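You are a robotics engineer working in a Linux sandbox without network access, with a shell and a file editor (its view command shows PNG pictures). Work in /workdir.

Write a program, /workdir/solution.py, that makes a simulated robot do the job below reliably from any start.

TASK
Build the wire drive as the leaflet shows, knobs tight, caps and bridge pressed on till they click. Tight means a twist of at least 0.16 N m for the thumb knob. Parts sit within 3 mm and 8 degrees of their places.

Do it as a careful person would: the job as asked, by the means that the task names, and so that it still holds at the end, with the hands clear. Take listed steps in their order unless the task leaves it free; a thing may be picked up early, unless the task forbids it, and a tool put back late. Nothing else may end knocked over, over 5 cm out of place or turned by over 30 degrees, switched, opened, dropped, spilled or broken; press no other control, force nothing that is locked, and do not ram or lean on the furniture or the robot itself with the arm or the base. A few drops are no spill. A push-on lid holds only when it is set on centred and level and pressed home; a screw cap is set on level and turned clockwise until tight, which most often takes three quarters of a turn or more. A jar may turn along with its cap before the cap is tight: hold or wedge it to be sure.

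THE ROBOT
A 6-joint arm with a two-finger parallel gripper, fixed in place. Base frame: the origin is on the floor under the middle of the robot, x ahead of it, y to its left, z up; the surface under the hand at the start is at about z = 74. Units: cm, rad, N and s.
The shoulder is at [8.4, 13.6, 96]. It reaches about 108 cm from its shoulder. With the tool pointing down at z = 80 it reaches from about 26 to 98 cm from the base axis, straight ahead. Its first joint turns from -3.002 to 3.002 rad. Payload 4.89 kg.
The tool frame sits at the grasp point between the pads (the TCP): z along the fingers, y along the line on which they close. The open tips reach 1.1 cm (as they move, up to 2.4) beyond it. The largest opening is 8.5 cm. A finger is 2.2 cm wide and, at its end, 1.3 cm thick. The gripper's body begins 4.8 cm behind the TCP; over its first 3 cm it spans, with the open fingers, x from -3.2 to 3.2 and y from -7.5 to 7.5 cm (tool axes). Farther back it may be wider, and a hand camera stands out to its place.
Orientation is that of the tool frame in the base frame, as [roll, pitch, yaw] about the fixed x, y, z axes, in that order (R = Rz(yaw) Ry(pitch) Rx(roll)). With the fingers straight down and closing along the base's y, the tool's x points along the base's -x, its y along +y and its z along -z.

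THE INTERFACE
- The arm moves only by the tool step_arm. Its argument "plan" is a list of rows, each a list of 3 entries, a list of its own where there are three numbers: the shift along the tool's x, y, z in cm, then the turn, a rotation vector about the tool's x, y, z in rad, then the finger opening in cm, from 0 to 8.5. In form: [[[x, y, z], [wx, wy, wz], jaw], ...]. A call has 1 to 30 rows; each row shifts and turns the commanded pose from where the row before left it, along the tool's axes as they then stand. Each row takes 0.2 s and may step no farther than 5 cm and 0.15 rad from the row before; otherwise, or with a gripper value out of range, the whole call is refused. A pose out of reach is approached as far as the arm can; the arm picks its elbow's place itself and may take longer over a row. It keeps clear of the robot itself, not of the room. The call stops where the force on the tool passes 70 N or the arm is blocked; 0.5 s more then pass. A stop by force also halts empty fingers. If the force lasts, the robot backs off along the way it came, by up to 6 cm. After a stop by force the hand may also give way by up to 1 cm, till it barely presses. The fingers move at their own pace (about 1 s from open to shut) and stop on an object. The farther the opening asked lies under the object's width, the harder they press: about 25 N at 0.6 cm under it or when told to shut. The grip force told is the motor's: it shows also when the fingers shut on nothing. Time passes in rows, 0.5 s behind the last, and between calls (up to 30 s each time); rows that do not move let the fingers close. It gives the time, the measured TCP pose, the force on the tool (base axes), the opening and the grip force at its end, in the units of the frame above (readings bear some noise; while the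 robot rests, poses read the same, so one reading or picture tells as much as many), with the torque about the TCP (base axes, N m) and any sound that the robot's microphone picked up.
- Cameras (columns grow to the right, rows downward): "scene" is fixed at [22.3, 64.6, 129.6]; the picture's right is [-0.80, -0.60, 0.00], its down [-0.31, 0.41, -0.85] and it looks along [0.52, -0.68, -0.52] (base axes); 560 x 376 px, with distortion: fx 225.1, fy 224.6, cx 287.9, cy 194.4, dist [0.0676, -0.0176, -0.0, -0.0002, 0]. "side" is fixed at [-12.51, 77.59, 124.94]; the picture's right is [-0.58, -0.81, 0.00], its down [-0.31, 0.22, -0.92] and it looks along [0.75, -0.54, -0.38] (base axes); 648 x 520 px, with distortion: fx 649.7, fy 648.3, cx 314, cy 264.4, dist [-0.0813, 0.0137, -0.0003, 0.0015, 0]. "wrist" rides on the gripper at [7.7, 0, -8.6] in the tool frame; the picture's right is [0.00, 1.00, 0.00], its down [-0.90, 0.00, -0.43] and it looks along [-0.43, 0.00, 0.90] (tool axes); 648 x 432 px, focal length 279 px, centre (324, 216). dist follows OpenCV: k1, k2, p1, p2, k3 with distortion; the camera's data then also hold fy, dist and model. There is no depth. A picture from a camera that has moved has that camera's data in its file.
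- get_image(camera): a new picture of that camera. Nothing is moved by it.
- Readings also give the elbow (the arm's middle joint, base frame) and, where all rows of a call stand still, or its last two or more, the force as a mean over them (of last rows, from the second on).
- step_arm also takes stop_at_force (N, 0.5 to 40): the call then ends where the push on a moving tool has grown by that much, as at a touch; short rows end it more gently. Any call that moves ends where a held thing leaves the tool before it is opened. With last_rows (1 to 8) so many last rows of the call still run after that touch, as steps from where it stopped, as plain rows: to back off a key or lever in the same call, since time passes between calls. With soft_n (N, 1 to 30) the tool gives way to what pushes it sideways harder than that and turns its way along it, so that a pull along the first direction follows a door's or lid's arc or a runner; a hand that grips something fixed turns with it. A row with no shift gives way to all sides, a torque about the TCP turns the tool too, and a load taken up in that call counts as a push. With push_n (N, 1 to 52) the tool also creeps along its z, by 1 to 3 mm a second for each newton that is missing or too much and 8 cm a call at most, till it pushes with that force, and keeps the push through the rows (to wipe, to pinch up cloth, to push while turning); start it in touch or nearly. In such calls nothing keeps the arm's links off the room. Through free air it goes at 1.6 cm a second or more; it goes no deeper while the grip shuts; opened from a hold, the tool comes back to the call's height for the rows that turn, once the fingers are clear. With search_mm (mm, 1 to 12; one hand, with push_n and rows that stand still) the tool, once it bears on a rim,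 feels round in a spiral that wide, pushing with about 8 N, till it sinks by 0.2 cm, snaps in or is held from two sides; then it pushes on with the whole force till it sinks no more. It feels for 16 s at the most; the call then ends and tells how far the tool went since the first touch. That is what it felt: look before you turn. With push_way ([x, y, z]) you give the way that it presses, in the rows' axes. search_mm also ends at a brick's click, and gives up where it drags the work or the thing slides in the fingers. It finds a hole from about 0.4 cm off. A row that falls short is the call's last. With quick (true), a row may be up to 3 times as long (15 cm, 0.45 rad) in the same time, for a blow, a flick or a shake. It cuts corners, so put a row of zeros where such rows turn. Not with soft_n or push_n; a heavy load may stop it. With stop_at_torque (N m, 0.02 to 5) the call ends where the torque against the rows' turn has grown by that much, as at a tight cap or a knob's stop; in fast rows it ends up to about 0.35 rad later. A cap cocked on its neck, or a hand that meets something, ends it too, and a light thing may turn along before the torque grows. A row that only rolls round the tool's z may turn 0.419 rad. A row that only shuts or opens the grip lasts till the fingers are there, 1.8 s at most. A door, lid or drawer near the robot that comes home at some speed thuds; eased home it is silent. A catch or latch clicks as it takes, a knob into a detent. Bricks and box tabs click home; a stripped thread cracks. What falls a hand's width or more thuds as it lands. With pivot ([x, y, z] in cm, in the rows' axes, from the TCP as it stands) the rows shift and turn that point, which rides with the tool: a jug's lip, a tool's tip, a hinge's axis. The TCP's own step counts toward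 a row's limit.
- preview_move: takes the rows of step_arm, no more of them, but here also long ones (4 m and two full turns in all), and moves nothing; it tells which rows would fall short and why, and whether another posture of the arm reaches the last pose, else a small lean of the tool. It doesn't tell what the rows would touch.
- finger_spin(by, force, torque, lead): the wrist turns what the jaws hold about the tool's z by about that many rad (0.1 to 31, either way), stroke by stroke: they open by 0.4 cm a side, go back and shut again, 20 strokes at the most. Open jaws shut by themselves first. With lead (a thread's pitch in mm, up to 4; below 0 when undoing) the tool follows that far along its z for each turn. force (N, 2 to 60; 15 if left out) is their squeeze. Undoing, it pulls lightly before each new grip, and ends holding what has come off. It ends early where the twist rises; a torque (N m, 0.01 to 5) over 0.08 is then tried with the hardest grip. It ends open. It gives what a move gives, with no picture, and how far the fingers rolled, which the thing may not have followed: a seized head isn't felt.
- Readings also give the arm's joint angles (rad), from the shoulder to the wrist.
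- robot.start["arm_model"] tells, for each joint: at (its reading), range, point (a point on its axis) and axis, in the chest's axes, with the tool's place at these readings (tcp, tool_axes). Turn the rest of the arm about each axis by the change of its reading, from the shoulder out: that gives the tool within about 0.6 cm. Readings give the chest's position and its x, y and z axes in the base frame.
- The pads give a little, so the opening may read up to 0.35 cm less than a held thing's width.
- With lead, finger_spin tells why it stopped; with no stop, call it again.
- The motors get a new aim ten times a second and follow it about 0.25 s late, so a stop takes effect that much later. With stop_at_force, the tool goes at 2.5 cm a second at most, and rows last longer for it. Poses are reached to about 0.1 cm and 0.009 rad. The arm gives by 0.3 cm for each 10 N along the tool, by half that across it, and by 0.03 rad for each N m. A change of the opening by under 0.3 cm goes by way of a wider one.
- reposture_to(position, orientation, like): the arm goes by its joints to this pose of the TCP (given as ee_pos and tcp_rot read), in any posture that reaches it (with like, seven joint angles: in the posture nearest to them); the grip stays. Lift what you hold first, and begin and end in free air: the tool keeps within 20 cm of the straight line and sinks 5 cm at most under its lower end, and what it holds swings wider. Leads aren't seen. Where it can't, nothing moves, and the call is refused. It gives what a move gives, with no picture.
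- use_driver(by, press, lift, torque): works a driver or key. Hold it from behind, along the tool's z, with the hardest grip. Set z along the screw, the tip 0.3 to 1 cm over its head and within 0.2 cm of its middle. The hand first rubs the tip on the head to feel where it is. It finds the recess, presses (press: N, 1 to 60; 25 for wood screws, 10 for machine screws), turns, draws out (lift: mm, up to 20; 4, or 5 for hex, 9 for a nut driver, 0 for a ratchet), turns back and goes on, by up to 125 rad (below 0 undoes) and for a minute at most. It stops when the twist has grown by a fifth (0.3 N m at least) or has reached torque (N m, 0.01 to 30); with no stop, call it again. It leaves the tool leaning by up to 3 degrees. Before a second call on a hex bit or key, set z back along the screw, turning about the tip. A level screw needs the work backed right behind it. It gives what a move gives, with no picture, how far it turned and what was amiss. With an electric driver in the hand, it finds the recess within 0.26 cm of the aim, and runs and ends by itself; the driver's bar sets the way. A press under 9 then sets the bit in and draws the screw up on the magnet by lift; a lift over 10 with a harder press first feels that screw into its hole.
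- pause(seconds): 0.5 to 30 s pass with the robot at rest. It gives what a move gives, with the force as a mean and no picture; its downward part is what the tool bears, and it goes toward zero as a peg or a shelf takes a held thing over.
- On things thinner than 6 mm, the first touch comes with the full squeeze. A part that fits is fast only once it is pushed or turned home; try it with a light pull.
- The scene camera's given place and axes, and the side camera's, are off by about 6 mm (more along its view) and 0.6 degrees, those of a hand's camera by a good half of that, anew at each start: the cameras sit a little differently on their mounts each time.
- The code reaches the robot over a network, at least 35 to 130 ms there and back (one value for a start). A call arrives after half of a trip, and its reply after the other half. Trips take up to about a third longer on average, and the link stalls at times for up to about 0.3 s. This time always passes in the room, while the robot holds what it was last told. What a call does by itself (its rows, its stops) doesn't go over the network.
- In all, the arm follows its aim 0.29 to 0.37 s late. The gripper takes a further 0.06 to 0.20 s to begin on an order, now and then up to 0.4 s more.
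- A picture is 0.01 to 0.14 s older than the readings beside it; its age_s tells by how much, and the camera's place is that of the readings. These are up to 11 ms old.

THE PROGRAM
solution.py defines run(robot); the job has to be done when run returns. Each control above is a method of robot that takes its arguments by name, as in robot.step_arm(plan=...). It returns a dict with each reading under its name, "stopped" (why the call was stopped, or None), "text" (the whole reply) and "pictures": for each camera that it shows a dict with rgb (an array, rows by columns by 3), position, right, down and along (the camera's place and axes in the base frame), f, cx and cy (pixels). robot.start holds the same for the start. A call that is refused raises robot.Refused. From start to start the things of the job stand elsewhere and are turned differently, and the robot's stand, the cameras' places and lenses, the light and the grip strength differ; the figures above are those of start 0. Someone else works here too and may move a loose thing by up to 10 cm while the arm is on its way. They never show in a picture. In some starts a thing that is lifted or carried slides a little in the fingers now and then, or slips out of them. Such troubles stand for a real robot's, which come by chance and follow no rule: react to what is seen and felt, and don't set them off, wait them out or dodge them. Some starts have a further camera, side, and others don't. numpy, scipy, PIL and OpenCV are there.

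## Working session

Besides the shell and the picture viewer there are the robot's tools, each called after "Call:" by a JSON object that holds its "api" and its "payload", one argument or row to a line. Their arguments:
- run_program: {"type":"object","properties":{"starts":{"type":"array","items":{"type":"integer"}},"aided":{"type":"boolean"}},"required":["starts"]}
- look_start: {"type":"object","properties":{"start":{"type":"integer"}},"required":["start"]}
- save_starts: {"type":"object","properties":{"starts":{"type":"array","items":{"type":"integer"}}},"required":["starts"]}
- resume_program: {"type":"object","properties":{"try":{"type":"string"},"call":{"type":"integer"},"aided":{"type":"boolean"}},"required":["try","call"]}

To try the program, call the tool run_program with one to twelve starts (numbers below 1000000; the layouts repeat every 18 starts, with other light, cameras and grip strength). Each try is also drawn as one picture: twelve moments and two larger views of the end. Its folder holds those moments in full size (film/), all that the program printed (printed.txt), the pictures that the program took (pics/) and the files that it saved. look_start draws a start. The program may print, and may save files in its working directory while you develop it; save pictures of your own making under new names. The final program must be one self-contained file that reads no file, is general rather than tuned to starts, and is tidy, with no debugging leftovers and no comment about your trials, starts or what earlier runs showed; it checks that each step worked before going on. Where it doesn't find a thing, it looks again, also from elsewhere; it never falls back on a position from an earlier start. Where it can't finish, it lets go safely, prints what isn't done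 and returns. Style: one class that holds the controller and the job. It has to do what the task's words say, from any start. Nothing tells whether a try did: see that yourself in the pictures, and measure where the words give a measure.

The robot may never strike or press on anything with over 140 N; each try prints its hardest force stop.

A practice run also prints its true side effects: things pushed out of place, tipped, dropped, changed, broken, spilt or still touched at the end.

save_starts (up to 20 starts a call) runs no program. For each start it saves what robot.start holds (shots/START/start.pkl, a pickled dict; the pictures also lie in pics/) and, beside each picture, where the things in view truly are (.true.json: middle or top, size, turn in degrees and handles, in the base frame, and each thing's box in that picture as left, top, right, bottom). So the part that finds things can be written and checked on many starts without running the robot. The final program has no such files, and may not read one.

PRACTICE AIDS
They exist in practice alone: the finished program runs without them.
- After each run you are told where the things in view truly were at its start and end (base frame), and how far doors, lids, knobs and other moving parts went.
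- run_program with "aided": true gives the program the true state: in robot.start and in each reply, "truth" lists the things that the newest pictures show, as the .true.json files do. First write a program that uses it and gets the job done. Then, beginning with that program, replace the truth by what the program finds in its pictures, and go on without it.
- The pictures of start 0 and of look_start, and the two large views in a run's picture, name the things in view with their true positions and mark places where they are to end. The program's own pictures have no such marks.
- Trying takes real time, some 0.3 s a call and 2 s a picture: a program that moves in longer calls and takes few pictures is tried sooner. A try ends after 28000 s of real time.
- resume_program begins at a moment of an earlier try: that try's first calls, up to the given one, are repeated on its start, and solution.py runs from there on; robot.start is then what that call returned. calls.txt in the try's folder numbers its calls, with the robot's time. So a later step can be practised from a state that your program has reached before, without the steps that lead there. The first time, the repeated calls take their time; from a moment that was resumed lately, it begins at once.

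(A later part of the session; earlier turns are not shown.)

```bash
cd /workdir; ls; ls dev; wc -l dev/p*.py dev/tail_log.py; cat dev/mk.sh; cat dev/p1_geom.py
```

```text
a.png
b.png
dev
m0.png
m1.png
pics
runs
shots
solution.py
start0
base0.py
base1.py
cal0.py
core.py
dbg.py
geo.py
mk.sh
p1_geom.py
p2_find.py
p3_motion.py
p4_look.py
p5_pick.py
p6_mount.py
t1.py
t10.py
t11.py
t2.py
t3.py
t4.py
t5.py
t6.py
t7.py
t8.py
t9.py
tail_log.py
tail_survey.py
tail_x1.py
tail_x2.py
tail_x3.py
truth.py
  486 dev/p1_geom.py
  264 dev/p2_find.py
  150 dev/p3_motion.py
  156 dev/p4_look.py
  166 dev/p5_pick.py
  114 dev/p6_mount.py
   77 dev/tail_log.py
 1413 total
#!/bin/bash
# mk.sh tailfile : solution.py = core + dev tail
cd /workdir/dev; cat p[1-8]_*.py > core.py; cat core.py "$@" > ../solution.py
"""Builds the four-roll wire drive in the order of its leaflet.

Everything is found with the hand camera by fitting solid models to the edges in its pictures.
Lengths are in cm and poses are 4 x 4 matrices. The housing's frame has its origin in the middle
pocket, x along the wire, y toward the motor and z up. A part's frame has its origin at the foot
of the hole or block by which it is mounted.
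"""
import cv2
import numpy as np
from scipy.spatial import ConvexHull, KDTree
from scipy.spatial.transform import Rotation

PI = np.pi


class Record:
    """Named fields."""

    def __init__(self, **fields):
        vars(self).update(fields)


# ---------------------------------------------------------------- poses

def pose(place=(0, 0, 0), turn=(0, 0, 0)):
    """The pose at a place, turned by a rotation vector or by a yaw."""
    out = np.eye(4)
    out[:3, :3] = Rotation.from_rotvec((0, 0, turn) if np.isscalar(turn) else turn).as_matrix()
    out[:3, 3] = place
    return out


def inverse(frame):
    out = np.eye(4)
    out[:3, :3] = frame[:3, :3].T
    out[:3, 3] = -frame[:3, :3].T @ frame[:3, 3]
    return out


def apply(frame, points):
    return np.asarray(points, float) @ frame[:3, :3].T + frame[:3, 3]


def shifted(frame, by):
    out = frame.copy()
    out[:3, 3] += by
    return out


def raised(frame, by):
    return shifted(frame, (0, 0, by))


def backed(hand, by):
    return hand @ pose((0, 0, -by))


def rotvec(frame):
    return Rotation.from_matrix(frame[:3, :3]).as_rotvec()


def yaw_of(frame):
    return np.arctan2(frame[1, 0], frame[0, 0])


def wrap(angle, period=2 * PI):
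    return (angle + period / 2) % period - period / 2


def unit(vectors):
    return vectors / np.maximum(np.linalg.norm(vectors, axis=-1, keepdims=True), 1e-9)


DOWN = pose(turn=(0, PI, 0))


def hand_pose(place, yaw, lean=(0, 0)):
    """The tool pointing down, turned by yaw and then leaned about the base's x and y."""
    return pose(place, (lean[0], lean[1], 0)) @ pose(turn=float(yaw)) @ DOWN


def yaw_and_lean(hand):
    across = np.cross((0, 0, -1), hand[:3, 2])
    lean = unit(across) * np.arctan2(np.linalg.norm(across), -hand[2, 2])
    return yaw_of(pose(turn=-lean) @ hand @ DOWN), lean[:2]


# ---------------------------------------------------------------- solid models

def block(xs, ys, zs):
    return np.array([(x, y, z) for x in xs for y in ys for z in zs], float)


def ring(radius, z, at=(0, 0), sides=32, phase=0.0):
    angles = phase + np.arange(sides) * 2 * PI / sides
    return np.c_[at[0] + radius * np.cos(angles), at[1] + radius * np.sin(angles), np.full(sides, z)]


def post(profile, at=(0, 0), sides=32, phase=0.0):
    """An upright turned solid; profile lists (z, radius)."""
    return np.vstack([ring(radius, z, at, sides, phase) for z, radius in profile])


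def rod(profile, height, sides=24, phase=0.0):
    """A turned solid along x; profile lists (x, radius)."""
    return post(profile, (0, height), sides, phase)[:, [2, 0, 1]]


def edge_samples(start, end, spacing):
    count = max(1, round(np.linalg.norm(end - start) / spacing))
    return start + np.outer((np.arange(count) + 0.5) / count, end - start)


def model(solids, holes=(), spacing=0.2):
    """Convex solids and the rims of holes in their tops and bottoms, with points along all of their edges."""
    rows, planes = [], []
    for index, corners in enumerate(solids):
        hull = ConvexHull(corners)
        planes.append(np.unique(hull.equations.round(6), axis=0))
        normals = hull.equations[:, :3]
        for face, neighbours in enumerate(hull.neighbors):
            for opposite, other in enumerate(neighbours):
                bend = normals[face] @ normals[other]
                if other > face and bend < 0.9999:
                    start, end = corners[np.delete(hull.simplices[face], opposite)]
                    rows += [(*point, *unit(end - start), *normals[face], *normals[other], bend < 0.8, index)
                             for point in edge_samples(start, end, spacing)]
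    for index, rim in enumerate(holes, len(solids)):
        out = (0, 0, 1 if rim[0, 2] > 0.1 else -1)
        for start, end in zip(rim, np.roll(rim, 1, axis=0)):
            rows += [(*point, *unit(end - start), *out, *out, True, index)
                     for point in edge_samples(start, end, spacing)]
    rows = np.array(rows, float)
    return Record(solids=solids, holes=holes, planes=planes, corners=np.vstack(solids), points=rows[:, :3],
                  tangents=rows[:, 3:6], normals=rows[:, 6:12].reshape(-1, 2, 3), crease=rows[:, 12] > 0,
                  owner=rows[:, 13].astype(int))


def resting_poses(corners, middle, turned):
    """The poses in which a part can lie on a level bench with its middle over the origin, upright first."""
    faces = ConvexHull(corners).equations
    heights = -(faces[:, :3] @ middle + faces[:, 3])
    feet = middle + heights[:, None] * faces[:, :3]
    stable = ((feet @ faces[:, :3].T + faces[:, 3]).max(1) < 1e-6) & (heights < 2.3)
    downs, poses = [np.array([0.0, 0, -1])], []
    for down in faces[stable][np.argsort(heights[stable]), :3]:
        down = np.array([np.hypot(*down[:2]), 0, down[2]]) if turned else down
        if all(down @ other < 0.9 for other in downs):
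            downs.append(down)
    for down in downs:
        turn = pose(turn=Rotation.align_vectors([(0, 0, -1)], [down])[0].as_rotvec())
        poses.append(shifted(turn, (*-apply(turn, middle)[:2], -apply(turn, corners)[:, 2].min())))
    return poses


def pinch(point, width, axis=None):
    """Where a part can be held: across an axis, or from all round its z."""
    axes = ring(1, 0, sides=24) if axis is None else np.outer((1, -1), np.eye(3)["xyz".index(axis)])
    return [Record(point=np.array(point, float), width=width, axis=across, flat=axis is not None) for across in axes]


def kind_of_part(name, colour, symmetry, solids, holes, pinches):
    """A part's model. symmetry tells in how many equal steps it may be turned about its z."""
    kind = model(solids, holes)
    kind.name, kind.colour, kind.symmetry, kind.pinches = name, colour, symmetry, pinches
    kind.middle = np.average([corners.mean(0) for corners in solids], 0,
                             [ConvexHull(corners).volume for corners in solids])
    kind.radius = np.linalg.norm(kind.corners - kind.middle, axis=1).max()
    kind.rests = resting_poses(kind.corners, kind.middle, symmetry > 2)
    return kind


def bore(radius, heights, at=(0, 0), sides=20, phase=0.0):
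    return [ring(radius, z, at, sides, phase) for z in heights]


def guide(name, colour, symmetry, half, tubes):
    return kind_of_part(name, colour, symmetry,
                        [block((-half, half), (-0.6, 0.6), (0, 2.6))] + [rod(tube, 1.6) for tube in tubes], [],
                        pinch((0, 0, 1.6), 1.2, "y") + pinch((0, 0, 1.3), 2.6, "z")
                        + pinch((0, 0, 2.5), 2 * half, "x") + pinch((0, 0, 0.5), 2 * half, "x"))


def roll(name, symmetry, radius, holes):
    return kind_of_part(name, "grey", symmetry, [post([(0, radius), (1.2, radius)], sides=48)], holes,
                        pinch((0, 0, 0.6), 2 * radius))


def red_arm(name, side):
    def prong(inner, outer):
        return np.vstack([block((inner, outer), (0.05, 1.03), (2.23, 3.0)),
                          block((outer, (inner + outer) / 2), (0.05, 1.03), (3.38,))])

    solids = [block((-1.09, 8.49), (-1.69, 1.09), (0, 0.96)),
              post([(0.96, 0.47), (3.03, 0.47), (3.18, 0.32)], (3.2, -0.72), 20),
              block((6.36, 8.24), (0.05, 1.03), (0.96, 2.23)), prong(6.93, 6.36), prong(7.67, 8.24)]
    return kind_of_part(name, "red", 1, [corners * (side, 1, 1) for corners in solids], bore(0.44, (0.96, 0)),
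                        pinch((side * 3.2, -0.72, 2.1), 0.98) + pinch((side * 4.2, -0.3, 0.5), 2.8, "y")
                        + pinch((side * 7.3, 0.54, 2.1), 1.9, "x") + pinch((side * 1.4, -0.3, 0.5), 1.0, "z"))


ROUND = 36
END_TUBES = [(1.2, 0.4), (4.8, 0.4), (5.4, 0.15)], [(-2.2, 0.4), (-1.2, 0.4)], [(-2.8, 0.6), (-2.2, 0.4)]
INLET = guide("inlet guide", "blue", 1, 1.2, END_TUBES)
OUTLET = guide("outlet guide", "yellow", 1, 1.2, END_TUBES)
MIDDLE = guide("middle guide", "grey", 2, 0.8,
               [[(side * 0.8, 0.4), (side * 2.6, 0.4), (side * 3.2, 0.15)] for side in (-1, 1)])
DRIVE_ROLL = roll("drive roll", 6, 1.97, bore(0.83, (1.2, 0), sides=6, phase=PI / 6))
PRESSURE_ROLL = roll("pressure roll", ROUND, 1.98, bore(0.52, (1.2, 0)))
KNOB = kind_of_part("thumb knob", "grey", ROUND, [post([(0, 1.05), (1.0, 1.05)]), post([(1.0, 1.23), (2.04, 1.23)])],
                    bore(0.4, (0,)), pinch((0, 0, 1.5), 2.48))
LEFT_ARM = red_arm("left red arm", -1)
RIGHT_ARM = red_arm("right red arm", 1)
BRIDGE = kind_of_part("green bridge", "green", 2, [block((-2.09, 2.09), (-0.79, 0.79), (0, 1.66))],
                      bore(0.44, (0,), (-1.3, 0)) + bore(0.44, (0,), (1.3, 0)),
                      pinch((0, 0, 0.85), 4.2, "x") + pinch((0, 0, 0.85), 1.6, "y") + pinch((0, 0, 0.85), 1.7, "z"))
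CAP = kind_of_part("yellow cap", "yellow", ROUND, [post([(0, 0.94), (1.15, 0.94), (1.29, 0.8)])], bore(0.52, (0,)),
                   pinch((0, 0, 0.65), 1.88))
TENSIONER = kind_of_part(
    "tensioner", "grey", 1,
    [post([(0, 0.8), (1.6, 0.8)]), rod([(0.75, 0.28), (7.35, 0.28)], 0.85), rod([(7.35, 0.7), (7.5, 0.7)], 0.85),
     rod([(7.5, 0.28), (9.8, 0.28)], 0.85), rod([(9.8, 0.96), (12.35, 0.96)], 0.85, 8, PI / 8)], bore(0.4, (1.6, 0)),
    pinch((0, 0, 0.8), 1.62) + pinch((0, 0, 0.8), 1.6, "z") + pinch((11, 0, 0.85), 1.8, "y")
    + pinch((11, 0, 0.85), 1.8, "z"))
KINDS = [INLET, MIDDLE, OUTLET, DRIVE_ROLL, KNOB, LEFT_ARM, RIGHT_ARM, BRIDGE, PRESSURE_ROLL, CAP, TENSIONER]
FLAT_SIDED = [INLET, MIDDLE, OUTLET, BRIDGE]
SNAPPING = [BRIDGE, CAP]


def pocket(x, half):
    outer = half + 0.25
    return [block((x - outer, x + outer), (side * 0.68, side * 0.91), (0, 0.42)) for side in (-1, 1)] + \
           [block((x + side * half, x + side * outer), (-0.68, 0.68), (0, 0.42)) for side in (-1, 1)]


def housing():
    solids = [block((-13.43, 13.43), (-5.53, 5.88), (-2.55, -0.14))] + pocket(0, 0.86)
    for side in (-1, 1):
        shaft, pivot, anchor = (side * 4.5, -2.11), (side * 1.3, 2.73), (side * 8.6, -3.27)
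        solids += pocket(side * 11.22, 1.28) + [
            post([(0, 1.18), (0.98, 1.18)], shaft),
            post([(0.98, 0.79), (1.95, 0.79), (2.15, 0.6)], shaft, 6, PI / 6),
            post([(2.15, 0.29), (2.88, 0.29), (3.0, 0.19)], shaft, 16),
            post([(0, 0.39), (2.85, 0.39), (3.0, 0.25)], pivot, 20),
            post([(0, 0.74), (1.7, 0.74)], anchor, 24),
            post([(1.7, 0.34), (3.45, 0.34), (3.6, 0.21)], anchor, 20),
            block((side * 6.0, side * 7.2), (3.92, 4.52), (0, 0.48)),
            block((side * 7.4, side * 8.2), (0.43, 0.91), (0, 0.33))]
    return model(solids, spacing=0.25)


HOUSING = housing()
HOUSING_HEIGHT = 3.0
HOUSING_FOOT = model([block((-15.5, 15.5), (-4.6, 4.8), (-3, -2.55)),
                      post([(5.0, 1.4), (12.0, 1.4)], (3.0, -1.5), 16)[:, [0, 2, 1]]], spacing=0.3)
LEAFLET_SLOPE = pose(turn=(PI / 3, 0, 0))
LEAFLET = model([apply(LEAFLET_SLOPE, block((-21, 21), (0, 30), (-0.1, 0)))], spacing=0.8)
LEAFLET_STAND = model([np.vstack([LEAFLET.corners, block((-21, 21), (22,), (0,))])], spacing=0.8)
LEAFLET_STAND.points = np.vstack([LEAFLET_STAND.points,
                                  apply(LEAFLET_SLOPE, block(np.arange(-20, 21), np.arange(1, 30), (0,)))])


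def seats():
    """Where the parts go, in the leaflet's order.

    entry is how high a part stands when it meets its pin or pocket, and depth how high when the hand has done
    lowering it. It is held at a point with the finger tips at that point's height, closing at a turn from its y.
    """
    def seat(kind, place, yaw, entry, point, turn, depth=0.0):
        width = min(kind.pinches, key=lambda pinch: np.hypot(*(pinch.point - point)[:2])).width
        tool = np.add(point, (0, 0, finger_reach(width)))
        return Record(kind=kind, place=pose(place, float(yaw)), entry=entry, depth=depth, width=width, frame=None,
                      grips=[hand_pose(tool, turn + flip) for flip in (0, PI)])

    sides = (-1, 1)
    return [seat(INLET, (-11.22, 0, 0), 0, 0.42, (0, 0, 1.0), 0),
            seat(MIDDLE, (0, 0, 0), 0, 0.42, (0, 0, 1.0), 0),
            seat(OUTLET, (11.22, 0, 0), PI, 0.42, (0, 0, 1.0), 0),
            *(seat(DRIVE_ROLL, (side * 4.5, -2.11, 1.0), 0, 2.0, (0, 0, 0.35), 0) for side in sides),
            *(seat(KNOB, (side * 4.5, -2.11, 2.2), 0, 0.8, (0, 0, 0.5), PI / 2, 0.6) for side in sides),
            *(seat(kind, (side * 1.3, 2.73, 0), 0, 3.0, (side * 3.2, -0.72, 1.35), PI / 2)
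              for side, kind in zip(sides, (LEFT_ARM, RIGHT_ARM))),
            seat(BRIDGE, (0, 2.73, 1.8), 0, 1.2, (0, 0, 0.4), PI / 2),
            *(seat(PRESSURE_ROLL, (side * 4.5, 2.01, 1.0), 0, 2.2, (0, 0, 0.35), -side * 0.75, 1.1) for side in sides),
            *(seat(CAP, (side * 4.5, 2.01, 2.25), 0, 0.95, (0, 0, 0.4), -side * 0.7) for side in sides),
            *(seat(TENSIONER, (side * 8.6, -3.27, 1.7), PI / 2, 1.9, (0, 0, 0.4), 0) for side in sides)]


# ---------------------------------------------------------------- pictures

CAMERA = np.array([[0, -0.9027, -0.4303, 7.69], [1, 0, 0, 0], [0, -0.4303, 0.9027, -8.56], [0, 0, 0, 1]])


def finger_reach(opening):
    """How far the finger tips stand beyond the TCP."""
    return np.interp(opening, (0, 1.5, 3, 4.5, 6.5, 8.5), (2.42, 2.45, 2.37, 2.2, 1.77, 1.1))


def finger_boxes(opening, margin=0.0):
    """The fingers' pads and knuckles as (x, y, z) ranges in the tool frame."""
    half, tip = opening / 2, finger_reach(opening)
    return [((-x - margin, x + margin), sorted((side * (half + inner), side * (half + outer + margin))),
             (tip - back, tip - front + margin))
            for side in (-1, 1)
            for x, inner, outer, front, back in ((1.1, -margin, 0.75, 0, 3.8), (0.8, 0, 1.3, 0.2, 3.8),
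                                                 (2.0, -0.3, 1.6, 3.7, 7.5), (1.4, 0, 3.0, 4.3, 7.5))]


def hand_boxes(opening):
    """The whole gripper with its camera."""
    half = 5.6 + 0.22 * opening
    return finger_boxes(opening) + [((-3.2, 3.2), (-half, half), (-8, -4.8)), ((-4.5, 4.5), (-7.5, 7.5), (-20, -7.8)),
                                    ((0, 10.5), (-3, 3), (-13, -7))]


def lowest(hand, opening):
    """The height of the gripper's lowest corner."""
    return apply(hand, np.vstack([block(*box) for box in hand_boxes(opening)]))[:, 2].min()


def gap_to(boxes, points):
    """The least distance from points to boxes; below zero inside."""
    boxes = np.array(boxes)
    beyond = np.maximum(boxes[:, :, 0] - points[:, None], points[:, None] - boxes[:, :, 1])
    return (np.linalg.norm(beyond.clip(0), axis=2) + beyond.max(2).clip(None, 0)).min(initial=9)


def project(view, points):
    local = apply(inverse(view.camera), points)
    return view.centre + view.focal * local[..., :2] / np.maximum(local[..., 2:], 1e-3)


def on_level(view, pixel, z):
    """The point at a height that a pixel shows."""
    ray = view.camera[:3, :3] @ np.r_[(pixel - view.centre) / view.focal, 1]
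    return view.camera[:3, 3] + ray * (z - view.camera[2, 3]) / min(ray[2], -0.01)


def outline(view, solids, frame, mask, value):
    """Paints the silhouettes of solids into a mask of the picture."""
    for corners in solids:
        pixels = np.clip(project(view, apply(frame, corners)), -2000, 2000).astype(np.float32)
        cv2.fillConvexPoly(mask, (cv2.convexHull(pixels) * 16).astype(np.int32), value, shift=4)
    return mask


def sample(image, pixels, order=cv2.INTER_LINEAR):
    pixels = pixels.astype(np.float32)
    return cv2.remap(image, pixels[..., 0], pixels[..., 1], order)


def hidden(points, eye, planes, skin=0.03):
    """Which points lie behind or inside one of the convex solids."""
    out = np.zeros(len(points), bool)
    for faces in planes:
        at_point = points @ faces[:, :3].T + faces[:, 3] + skin
        rate = faces[:, :3] @ eye + faces[:, 3] + skin - at_point
        cross = -at_point / np.where(np.abs(rate) < 1e-9, 1e-9, rate)
        out |= np.where(rate < 0, cross, 0).max(1).clip(0) < np.where(rate >= 0, cross, 1).min(1).clip(None, 1)
    return out


def edges_in(view, shape, frame, others, span):
    """The model's edge points that a picture shows, with the edge strength across each of them."""
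    eye = apply(inverse(frame), view.camera[:3, 3])
    facing = np.einsum("nkd,nd->nk", shape.normals, eye - shape.points) > 0
    rim = facing[:, 0] != facing[:, 1]
    ids = np.flatnonzero(rim | (shape.crease & facing.any(1)))
    world = apply(frame, shape.points[ids])
    pixels = project(view, world)
    seen = sample(view.free, pixels[None], cv2.INTER_NEAREST)[0] > 0
    seen[seen] = ~hidden(shape.points[ids[seen]], eye, shape.planes)
    for other, where in others:
        around = project(view, apply(where, other.corners))
        if seen.any() and (around.min(0) < pixels.max(0)).all() and (around.max(0) > pixels.min(0)).all():
            back = inverse(where)
            seen[seen] = ~hidden(apply(back, world[seen]), apply(back, view.camera[:3, 3]), other.planes, -0.03)
    along = project(view, world + 0.01 * shape.tangents[ids] @ frame[:3, :3].T) - pixels
    seen &= np.linalg.norm(along, axis=1) * np.linalg.norm(world - view.camera[:3, 3], axis=1) > 0.003 * view.focal
    if seen.sum() < 4:
        return None
    ids, world, pixels, along = ids[seen], world[seen], pixels[seen], unit(along[seen])
    across = along[:, ::-1] * (-1, 1)
    steps = np.arange(-2 * span - 2, 2 * span + 3) / 2
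    line = pixels[:, None] + steps[:, None] * across[:, None]
    colours = sum(sample(view.image, line + side * along[:, None], cv2.INTER_CUBIC) for side in (-1, 0, 1)) / 3
    change = np.linalg.norm(colours[:, 3:-1] - colours[:, 1:-3], axis=2)
    level = cv2.blur(colours.max(2), (9, 1))[:, 2:-2]
    slope = np.stack([((project(view, world + 0.01 * axis) - pixels) * across).sum(1) / 0.01 for axis in np.eye(3)], 1)
    return Record(view=view, ids=ids, world=world, pixels=pixels, across=across, slope=slope, rim=rim[ids],
                  change=change, strength=change / (change + 0.1 * level + 4), span=span)


def nearest_edges(edges, width):
    """The offset in pixels from each model point to its likeliest picture edge, and that edge's strength."""
    change = edges.change
    offsets = np.arange(1, change.shape[1] - 1) / 2 - edges.span
    peak = (change[:, 1:-1] >= change[:, :-2]) & (change[:, 1:-1] > change[:, 2:])
    merit = peak * edges.strength[:, 1:-1] ** 2 * np.exp(-0.5 * (offsets / width) ** 2)
    rows, best = np.arange(len(change)), merit.argmax(1)
    before, top, after = (change[rows, best + k] for k in range(3))
    fine = np.clip((before - after) / np.minimum(2 * (before + after - 2 * top), -1e-6), -0.5, 0.5)
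    return offsets[best] + fine / 2, edges.strength[rows, best + 1] * peak[rows, best]


def edge_weights(offset, strength, width):
    return strength ** 2 / (1 + (offset / width) ** 2) ** 2


def leverage(edges, frame):
    """Pixels that each edge point moves for shifts along and turns about a frame's axes."""
    return np.c_[edges.slope @ frame[:3, :3], np.cross(edges.world - frame[:3, 3], edges.slope) @ frame[:3, :3]]


def gather(views, shape, frame, others, span):
    return [edges for edges in (edges_in(view, shape, frame, others, span) for view in views) if edges]


def upright_at(frame, shape):
    return pose(apply(frame, (shape.corners.min(0) + shape.corners.max(0)) / 2))


def nudged(frame, about, step):
    return about @ pose(step[:3], step[3:]) @ inverse(about) @ frame


def sweep(views, shape, frame, ranges, others=(), about=None, count=11):
    """The pose, within ranges of the six freedoms, at which the model lies on the strongest edges."""
    about = upright_at(frame, shape) if about is None else about
    steps = np.stack(np.meshgrid(*[np.linspace(-size, size, count) if size else [0.0] for size in ranges]), -1)
    steps = steps.reshape(-1, 6)
    merit = np.zeros(len(steps))
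    for edges in gather(views, shape, frame, others, 24):
        some = slice(None, None, 1 + len(edges.ids) // 300)
        moves = steps @ leverage(edges, about)[some].T
        blur = max(1.0, 2 * np.abs(moves).max(0).mean() / count)
        strength = cv2.GaussianBlur(edges.strength[some], (0, 1), blur) * np.where(edges.rim[some], 1, 0.5)[:, None]
        columns = np.clip(np.rint(2 * (moves + edges.span)).astype(int), 0, strength.shape[1] - 1)
        merit += strength[np.arange(len(strength)), columns].sum(1)
    return nudged(frame, about, steps[merit.argmax()]) if merit.any() else frame


def refine(views, shape, frame, spread, others=(), about=None, expected=None, widths=(2.0, 1.2, 0.8, 0.6)):
    """Draws the model onto the nearest edges. spread tells how far each freedom may stray from the expected pose."""
    about = upright_at(frame, shape) if about is None else about
    expected = frame if expected is None else expected
    free = np.flatnonzero(spread)
    stiffness = np.diag(1 / np.array(spread, float)[free] ** 2)
    for width in widths:
        astray = inverse(about) @ frame @ inverse(expected) @ about
        normal, pull = stiffness.copy(), -stiffness @ np.r_[astray[:3, 3], rotvec(astray)][free]
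        for edges in gather(views, shape, frame, others, 6):
            offset, strength = nearest_edges(edges, 1.5 * width)
            lever = leverage(edges, about)[:, free]
            weighted = lever.T * edge_weights(offset, strength, width)
            normal += weighted @ lever
            pull += weighted @ offset
        step = np.zeros(6)
        step[free] = np.linalg.solve(normal, pull)
        frame = nudged(frame, about, step)
    return frame


def agreement(views, shape, frame, others=(), owner=None):
    """How well the model's outline and holes lie on picture edges, from 0 to 1."""
    marks = []
    for edges in gather(views, shape, frame, others, 4):
        offset, strength = nearest_edges(edges, 1.5)
        owners = shape.owner[edges.ids]
        counted = edges.rim | (owners >= len(shape.solids)) if owner is None else owners == owner
        marks += list((np.minimum(1, strength / 0.55) ** 2 * np.exp(-0.5 * (offset / 0.9) ** 2))[counted])
    return np.mean(marks) if len(marks) >= 8 else 0.0


def make_view(picture, mount, opening):
    """A hand camera picture with the tool's pose and a mask of what the gripper leaves free."""
    told = np.eye(4)
    told[:3, :3] = Rotation.from_matrix(np.array([picture[k] for k in ("right", "down", "along")]).T).as_matrix()
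    told[:3, 3] = picture["position"]
    view = Record(picture=picture, image=picture["rgb"].astype(np.float32), told=told, camera=told @ mount,
                  focal=picture["f"], centre=np.array([picture["cx"], picture["cy"]]) - 0.5, opening=opening)
    view.free = np.zeros(view.image.shape[:2], np.uint8)
    view.free[4:335, 4:-4] = 1
    margin = 0.06 if np.any(mount != np.eye(4)) else 0.6
    outline(view, [block(*box) for box in finger_boxes(opening, margin)], told @ inverse(CAMERA), view.free, 0)
    return view
```

```bash
cd /workdir; cat dev/p2_find.py dev/p3_motion.py
```

```text
# ---------------------------------------------------------------- finding things

def ramp(values, low, high):
    return np.clip((values - low) / (high - low), 0, 1)


def tones(image):
    """Brightness, redness and blueness on a log scale."""
    red, green, blue = np.log(cv2.GaussianBlur(image, (0, 0), 0.7) + 8).transpose(2, 0, 1)
    return np.dstack([(red + 2 * green + blue) / 4, red - green, blue - green])


def bench_tone(views):
    pixels = np.vstack([tones(view.image)[view.free > 0][::17] for view in views])
    return np.median(pixels[pixels[:, 2] < np.median(pixels[:, 2])], axis=0)


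def contrast(view, bench):
    """The picture's tones less those of the bare bench round about, and where it is light enough for the bench."""
    tone = tones(view.image)
    bare = (np.abs(tone - bench) < (0.9, 0.08, 0.13)).all(2) & (view.free > 0)
    small = cv2.resize(np.dstack([tone, np.ones(bare.shape)]).astype(np.float32) * bare[..., None], None,
                       fx=0.25, fy=0.25, interpolation=cv2.INTER_AREA)
    small = cv2.GaussianBlur(small, (0, 0), 4) + 0.05 * cv2.GaussianBlur(small, (0, 0), 15)
    ground = (small[..., :3] + 1e-3 * bench) / (small[..., 3:] + 1e-3)
    ground = cv2.resize(ground.astype(np.float32), bare.shape[::-1])
    return tone - ground, tone[..., 0] > bench[0] - 1


def colours(view, bench):
    """For each colour of part, how surely each pixel shows it."""
    tone, lit = contrast(view, bench)
    light, redness, blueness = tone.transpose(2, 0, 1)
    red = ramp(redness, 0.22, 0.45)
    blue = ramp(blueness, 0.3, 0.5) * ramp(-redness, 0.1, 0.2)
    green = ramp(-redness, 0.16, 0.32) * ramp(-blueness, -0.2, 0)
    yellow = ramp(-blueness, 0.12, 0.26) * (1 - red) * (1 - green)
    grey = np.maximum(ramp(blueness, 0.04, 0.12), ramp(np.abs(light + 0.2), 0.55, 0.95))
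    grey *= 1 - np.max([red, blue, green, yellow], axis=0)
    some = np.minimum(1, red + blue + green + yellow + grey)
    return {"red": red, "blue": blue, "green": green, "yellow": yellow, "grey": grey, "any": some,
            "pale": grey * ramp(light, -0.7, -0.3), "bare": (1 - some) * lit}


def frame_points(width, ys):
    """Points round a rectangle."""
    corners = np.array([(-width, ys[0], 0), (width, ys[0], 0), (width, ys[1], 0), (-width, ys[1], 0)], float)
    return np.vstack([edge_samples(a, b, 4) for a, b in zip(corners, np.roll(corners, -1, axis=0))])


def scan(views, colour, inner, outer, xs, ys, z, yaws):
    """The pose of a grid that puts the inner points on a colour and the outer points off it, and how well."""
    places = np.stack(np.meshgrid(xs, ys, [z]), -1).reshape(-1, 1, 3)
    points = np.vstack([inner, outer])
    best = (-1.0, None)
    for yaw in yaws:
        world = places + apply(pose(turn=float(yaw)), points)
        total, count = 0, 0.2
        for view in views:
            pixels = project(view, world)
            seen = sample(view.free, pixels, cv2.INTER_NEAREST)
            total, count = total + seen * (2 * sample(view.colours[colour], pixels) - 1), count + seen
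        votes = total / count
        merit = (votes[:, :len(inner)].mean(1) - votes[:, len(inner):].mean(1)) / 2
        if merit.max() > best[0]:
            best = (merit.max(), pose(places[merit.argmax(), 0], float(yaw)))
    return best


def find_housing(views, bench):
    """The housing's pose to within about half a centimetre, or None."""
    inner, outer = frame_points(12.2, (-4.2, 4.6)), frame_points(17.5, (-8.5, 8.5))
    merit, frame = scan(views, "grey", inner, outer, np.arange(40, 96, 1.5), np.arange(-36, 64, 1.5),
                        bench + HOUSING_HEIGHT - 1, np.arange(-PI, 0, 0.1))
    if merit < 0.5:
        return None
    fits = []
    for turn in (0.0, PI):
        fit = sweep(views, HOUSING, raised(frame, 1) @ pose(turn=turn), (1.8, 1.8, 0, 0, 0, 0.12), count=15)
        fits.append(sweep(views, HOUSING, fit, (0.5, 0.5, 0, 0, 0, 0.03)))

    def motor(fit):
        pixels = [project(view, apply(fit, [(3, y, -1) for y in range(7, 12)]))[None] for view in views]
        return sum((sample(view.colours["grey"] * view.free, at)).sum() for view, at in zip(views, pixels))

    return max(fits, key=motor)


def find_leaflet(views, bench):
    """The pose of the middle of the leaflet's lower edge, with y pointing away from the reader, or None."""
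    inner, outer = frame_points(19.5, (1.2, 14)), frame_points(23, (-2, 40))
    inner, outer = apply(LEAFLET_SLOPE, inner), apply(LEAFLET_SLOPE, outer[outer[:, 1] < 20])
    merit, frame = scan(views, "pale", inner, outer, np.arange(56, 122, 1.5), np.arange(-45, 75, 1.5), bench,
                        np.arange(-PI / 2 - 0.6, -PI / 2 + 0.61, 0.08))
    if merit < 0.35:
        return None
    frame = sweep(views, LEAFLET, frame, (2, 2, 0, 0, 0, 0.08), count=15)
    return refine(views, LEAFLET, frame, (1, 1, 0, 0, 0, 0.1))


def calibrate(views, housing, mount):
    """Fits the housing's pose and the camera's place on its mount to pictures from many sides."""
    for view in views:
        alone = sweep([view], HOUSING, housing, (1.2, 1.2, 0.9, 0, 0, 0), count=15)
        alone = refine([view], HOUSING, alone, (1, 1, 1, 0.02, 0.02, 0.02), widths=(3, 2, 2, 1.2, 0.8))
        view.marks = project(view, apply(alone, HOUSING.points))
    stiffness = np.diag(1 / np.array([1, 1, 1, 0.1] + [0.4] * 3 + [0.01] * 3) ** 2)
    for width in (30, 6, 3, 1.5, 1, 0.8, 0.6, 0.6):
        normal, pull = stiffness.copy(), -stiffness @ np.r_[np.zeros(4), mount[:3, 3], rotvec(mount)]
        for edges in gather(views, HOUSING, housing, (), 6):
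            offset, strength = nearest_edges(edges, 1.5 * width)
            if width > 2:
                offset, strength = ((edges.view.marks[edges.ids] - edges.pixels) * edges.across).sum(1), 1
            lever = np.c_[leverage(edges, housing)[:, (0, 1, 2, 5)], -leverage(edges, edges.view.camera)]
            weighted = lever.T * edge_weights(offset, strength, width)
            normal += weighted @ lever
            pull += weighted @ offset
        step = np.linalg.solve(normal, pull)
        housing, mount = housing @ pose(step[:3], step[3]), mount @ pose(step[4:7], step[7:])
        for view in views:
            view.camera = view.told @ mount
    return housing, mount


def silhouette(view, shape, frame, grown=0):
    mask = outline(view, shape.solids, frame, np.zeros_like(view.free), 1)
    return cv2.dilate(mask, np.ones((2 * grown + 1,) * 2, np.uint8))


def rule_out(views, shape, frame):
    """Takes a known thing out of the search."""
    for view in views:
        if apply(inverse(view.camera) @ frame, shape.corners)[:, 2].max() > 3:
            view.open &= 1 - silhouette(view, shape, frame, 5 if shape is LEAFLET_STAND else 2)


def overlap(views, kind, frame):
    """How well a part's silhouette matches a patch of its colour, and what share of it is in sight."""
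    hits, size, spill, sight = 0, 0, 0, 0
    for view in views:
        corners = project(view, apply(frame, kind.corners))
        if (np.abs(corners - view.centre) > 2 * view.centre).any():
            continue
        inside, own = silhouette(view, kind, frame), view.colours[kind.colour]
        border = silhouette(view, kind, frame, round(0.7 * view.focal / distance_to(view, frame[:3, 3]))) - inside
        whole = inside.sum() / max(0.01, (np.abs(corners - view.centre) < view.centre).all(1).mean())
        inside, border = inside * view.open > 0, border * view.open > 0
        hits += (0.7 * own[inside] + 0.3 * view.colours["any"][inside]).sum()
        size += inside.sum()
        spill += own[border].sum()
        sight = max(sight, inside.sum() / max(whole, 1))
    return hits / max(size + spill, 1), sight


def distance_to(view, point):
    return np.linalg.norm(point - view.camera[:3, 3])


def middle_of(part):
    return apply(part.frame, part.kind.middle)


def patches(views, bench):
    """Coloured patches of a part's size that no known thing explains, grey and distant ones last."""
    found = []
    for view in views:
        for colour in {kind.colour for kind in KINDS}:
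            mask = ((view.colours[colour] > 0.5) & (view.open > 0)).astype(np.uint8)
            _, labels, stats, middles = cv2.connectedComponentsWithStats(mask)
            for label in 1 + np.flatnonzero(stats[1:, 4] > 25):
                spot = on_level(view, middles[label], bench + 0.8)
                depth, distance = apply(inverse(view.camera), spot)[2], distance_to(view, spot)
                area = stats[label, 4] * (depth / view.focal) ** 2 * depth / distance
                if 0.9 < area < 70 and distance < 70:
                    patch = (labels == label).astype(np.uint8)
                    around = (cv2.dilate(patch, np.ones((int(3 * view.focal / distance),) * 2)) - patch) * view.open > 0
                    if around.any() and view.colours["bare"][around].mean() > 0.55:
                        found.append(Record(colour=colour, spot=np.r_[spot[:2], bench], area=area, view=view,
                                            pixels=np.nonzero(patch), distance=distance))
    return sorted(found, key=lambda patch: (patch.colour == "grey", patch.distance))


def overhead(view, spot, half, grid):
    """A camera in the same place that looks straight down, with a spot of the bench in its middle."""
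    flat = Record(camera=pose(view.camera[:3, 3], (PI, 0, 0)), focal=(view.camera[2, 3] - spot[2]) / grid, centre=0)
    flat.centre = half - project(flat, spot)
    return flat


def guesses(views, kind, rest, spot):
    """The poses near a spot in which a part lying a certain way covers most of its colour, with their merits."""
    grid = 0.2 if kind.radius > 3 else 0.12
    half, reach = int((kind.radius + 2) / grid), int(kind.radius / grid) + 4
    steps = np.arange(-half - reach, half + reach + 1) * grid
    ground = spot + np.stack(np.meshgrid(steps, -steps, [0]), -1)[:, :, 0]
    evidence = [sample((view.colours[kind.colour] + view.colours["any"] - 1) * view.open, project(view, ground))
                for view in views]
    flats = [overhead(view, spot, half, grid) for view in views]
    level = abs(rest[2, 2]) > 0.99
    period = 2 * PI / kind.symmetry if level else 2 * PI
    found = []
    for yaw in np.arange(0, period, min(0.3, 0.6 / kind.radius) if kind.symmetry <= 2 or not level else 7):
        frame = pose(spot, float(yaw)) @ rest
        merit = sum(cv2.matchTemplate(seen.astype(np.float32), outline(
            flat, kind.solids, frame, np.zeros((2 * half + 1,) * 2, np.float32), 1), cv2.TM_CCORR)
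                    for flat, seen in zip(flats, evidence))
        _, best, _, (column, row) = cv2.minMaxLoc(merit)
        found.append((best, yaw, shifted(frame, ((column - reach) * grid, (reach - row) * grid, 0))))
    found.sort(key=lambda guess: -guess[0])
    turned = [guess for guess in found if abs(wrap(guess[1] - found[0][1], period)) > 1.2]
    return [(merit, kind, frame) for merit, _, frame in found[:1] + turned[:1]]


def settle(views, kind, frame, others, play=0.3):
    """Fits a part that lies on the bench to the edges near its supposed pose."""
    turns = kind.symmetry <= 2 or abs(frame[2, 2]) < 0.99
    frame = sweep(views, kind, frame, (play, play, 0, 0, 0, turns * play / kind.radius), others, count=9)
    frame = refine(views, kind, frame, (1, 1, 0, 0, 0, 0.1 * turns), others)
    if kind is DRIVE_ROLL and not turns:
        hole = 1 if frame[2, 2] > 0 else 2
        frame = max((frame @ pose(turn=turn) for turn in np.linspace(-PI / 6, PI / 6, 10, endpoint=False)),
                    key=lambda turned: agreement(views, kind, turned, others, hole))
        frame = refine(views, kind, frame, (1, 1, 0, 0, 0, 0.1), others)
    return frame


def showing(views, point, count=3):
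    """The nearest pictures that have a point in view."""
    views = [view for view in views if sample(view.free, project(view, point)[None, None], cv2.INTER_NEAREST)[0, 0]]
    return sorted(views, key=lambda view: distance_to(view, point))[:count]


def identify(views, patch, kinds, others, toppled):
    """The part that best explains a patch, or None."""
    views = showing(views, patch.spot + (0, 0, 0.8)) or [patch.view]
    found = [guess for kind in kinds if kind.colour == patch.colour
             for rest in kind.rests[:None if toppled else 1] for guess in guesses(views, kind, rest, patch.spot)]
    found.sort(key=lambda guess: -guess[0])
    best = None
    for merit, kind, frame in found[:8]:
        if merit > 0 and merit > 0.55 * found[0][0]:
            frame = settle(views, kind, frame, others)
            match, sight = overlap(views, kind, frame)
            mark = match + agreement(views, kind, frame, others) + 0.05 * (frame[2, 2] > 0.99)
            if match > 0.45 and sight > 0.4 and (best is None or mark > best.mark):
                best = Record(kind=kind, frame=frame, mark=mark, distance=distance_to(views[0], patch.spot))
    return best if best and best.mark > 1.25 else None


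def find_parts(views, bench, kinds, others, toppled=False):
    """The parts that the pictures show where they are still open to the search."""
    parts, tried = [], []
    for patch in patches(views, bench):
        if patch.view.open[patch.pixels].mean() < 0.5 or any(
                patch.colour == other.colour and np.linalg.norm(patch.spot - other.spot) < 1 for other in tried):
            continue
        tried.append(patch)
        part = identify(views, patch, kinds, others, toppled)
        if part:
            parts.append(part)
            rule_out(views, part.kind, part.frame)
    return parts


CRUISE = 13.0
CLOSE = 28.0
STAND_OFF = 6.0
KNOB_TWIST = 0.22


class Trouble(Exception):
    """A step that did not work out."""


class Dropped(Trouble):
    """The held part left the fingers."""


class WireDriveBuilder:
    """The arm's controller and the job."""

    def __init__(self, robot):
        self.robot = robot
        self.clicked = False
        self.read(robot.start)
        self.aim = self.hand.copy()
        self.jaw = 8.5
        self.mount = np.eye(4)
        self.bench = 74.0
        self.measure_arm(robot.start)
        self.tone = None
        self.housing = None
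        self.leaflet = None
        self.seats = seats()
        self.ground = None
        self.loose = []
        self.mounted = []
        self.held = None
        self.lost_at = None

    # ------------------------------------------------------------ the arm

    def measure_arm(self, start):
        """Takes the link lengths from the arm's model."""
        arm = start["arm_model"]
        points, across = np.array(arm["point"]), np.array(arm["axis"][1])
        along_tool = np.array(arm["axis"][6])
        wrist = points[6] + along_tool * ((points[5] - points[6]) @ along_tool)

        def link(a, b):
            return np.linalg.norm(b - a - across * ((b - a) @ across))

        self.arm = Record(base=points[0] + start["chest position"], offset=(wrist - points[0]) @ across,
                          plane=(points[4] - points[0]) @ across, upper=link(points[1], points[3]),
                          fore=link(points[3], points[4]), wrist=link(points[4], wrist),
                          hand=np.linalg.norm(arm["tcp"] - wrist))

    def posture(self, hand):
        """The arm's first and last joint, its spare reach and the places of its wrist for a pose of the tool."""
        arm, along = self.arm, hand[:3, 2]
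        wrist = hand[:3, 3] - arm.hand * along
        x, y, _ = wrist - arm.base
        swing = np.arctan2(y, x) - np.arcsin(min(1, arm.offset / np.hypot(x, y)))
        across = np.array([-np.sin(swing), np.cos(swing), 0])
        ahead = unit(np.cross(along, across))
        knee = wrist - arm.wrist * ahead
        stretch = np.linalg.norm(knee - arm.offset * across - arm.base)
        roll = np.arctan2(np.cross(-ahead, hand[:3, 0]) @ along, -ahead @ hand[:3, 0])
        return Record(swing=swing, roll=roll, spare=min(arm.upper + arm.fore - stretch, stretch - 14),
                      joints=np.array([wrist - 9 * -along, wrist, knee, knee - (arm.offset - arm.plane) * across]))

    def reachable(self, hand, spare=1.0):
        posture = self.posture(hand)
        return posture.spare > spare and abs(posture.roll) < 2.85

    def read(self, reply):
        self.reply = reply
        self.hand = pose(reply["ee_pos"], Rotation.from_euler("xyz", reply["tcp_rot"]).as_rotvec())
        self.opening = reply["width"]
        self.clicked |= "snap" in reply["text"]
        return reply

    def send(self, rows, **options):
        """Runs rows and keeps track of the commanded pose, which the arm only approaches."""
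        for first in range(0, len(rows), 30):
            self.read(self.robot.step_arm(plan=rows[first:first + 30], **options))
            if self.reply["stopped"]:
                break
        for shift, turn, _ in rows:
            self.aim = self.aim @ pose(shift, turn)
        astray = rotvec(self.hand @ inverse(self.aim))
        self.aim = pose(turn=astray * (0.3 if np.linalg.norm(astray) < 0.009 else 1)) @ self.aim
        self.aim[:3, 3] = self.hand[:3, 3]
        if self.held and (self.opening < self.held.width - 0.45 or "left the tool" in (self.reply["stopped"] or "")):
            name, self.held, self.lost_at = self.held.kind.name, None, self.hand[:3, 3]
            raise Dropped(f"the {name} slipped out of the fingers")
        return self.reply

    def coordinates(self, hand):
        """Place, yaw and lean, with the yaw unwound to suit the last joint's range."""
        yaw, lean = yaw_and_lean(hand)
        posture = self.posture(hand)
        near = posture.swing - posture.roll
        return np.r_[hand[:3, 3], near + wrap(yaw - near), lean]

    def rows_through(self, goals, stride):
        rows, last, here = [], self.aim, self.coordinates(self.aim)
        for goal in goals:
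            there = self.coordinates(goal)
            way = there - here
            count = int(max(np.linalg.norm(way[:3]) / stride, (abs(way[3]) + np.linalg.norm(way[4:])) / 0.14)) + 1
            for step in range(1, count + 1):
                point = here + way * step / count
                hand = hand_pose(point[:3], point[3], point[4:])
                change = inverse(last) @ hand
                rows.append([change[:3, 3].tolist(), rotvec(change).tolist(), self.jaw])
                last = hand
            here = there
        return rows

    def still(self, count):
        return [[[0, 0, 0], [0, 0, 0], self.jaw]] * count

    def move(self, *goals, jaw=None, stride=4.8, rest=0, **options):
        if jaw is not None:
            self.jaw = float(np.clip(jaw, 0, 8.5))
        return self.send(self.rows_through(goals, stride) + self.still(rest), **options)

    def servo(self, goal, tolerance, tries=5):
        """Corrects the pose until it is within a tolerance sideways."""
        for _ in range(tries):
            off = inverse(goal) @ self.hand
            if np.hypot(*off[:2, 3]) < tolerance and abs(off[2, 3]) < 0.12 and np.linalg.norm(rotvec(off)) < 0.007:
                break
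            self.move(goal)

    def picture(self):
        return make_view(self.robot.get_image(camera="wrist")["pictures"]["wrist"], self.mount, self.opening)

    def viewpoint(self, target, distance, yaw, lean=(0, 0), row=150):
        """The pose of the tool that shows a target in the middle of that row of the picture."""
        hand = hand_pose((0, 0, 0), yaw, lean)
        return shifted(hand, np.array(target) - apply(hand @ CAMERA, distance * unit(np.array([0, (row - 216) / 279, 1]))))

    def survey_poses(self, turn):
        poses = []
        for radius, lean, bearings in ((74, 0.2, (-0.42, -0.03, 0.36, 0.75)), (50, 0.0, (0.85, 0.2, -0.45))):
            for bearing in np.add(bearings, turn):
                out = np.array([np.cos(bearing), np.sin(bearing)])
                place = np.r_[self.arm.base[:2] + radius * out, self.bench + 33]
                poses.append(hand_pose(place, bearing, lean * out[::-1] * (1, -1)))
        return poses
```

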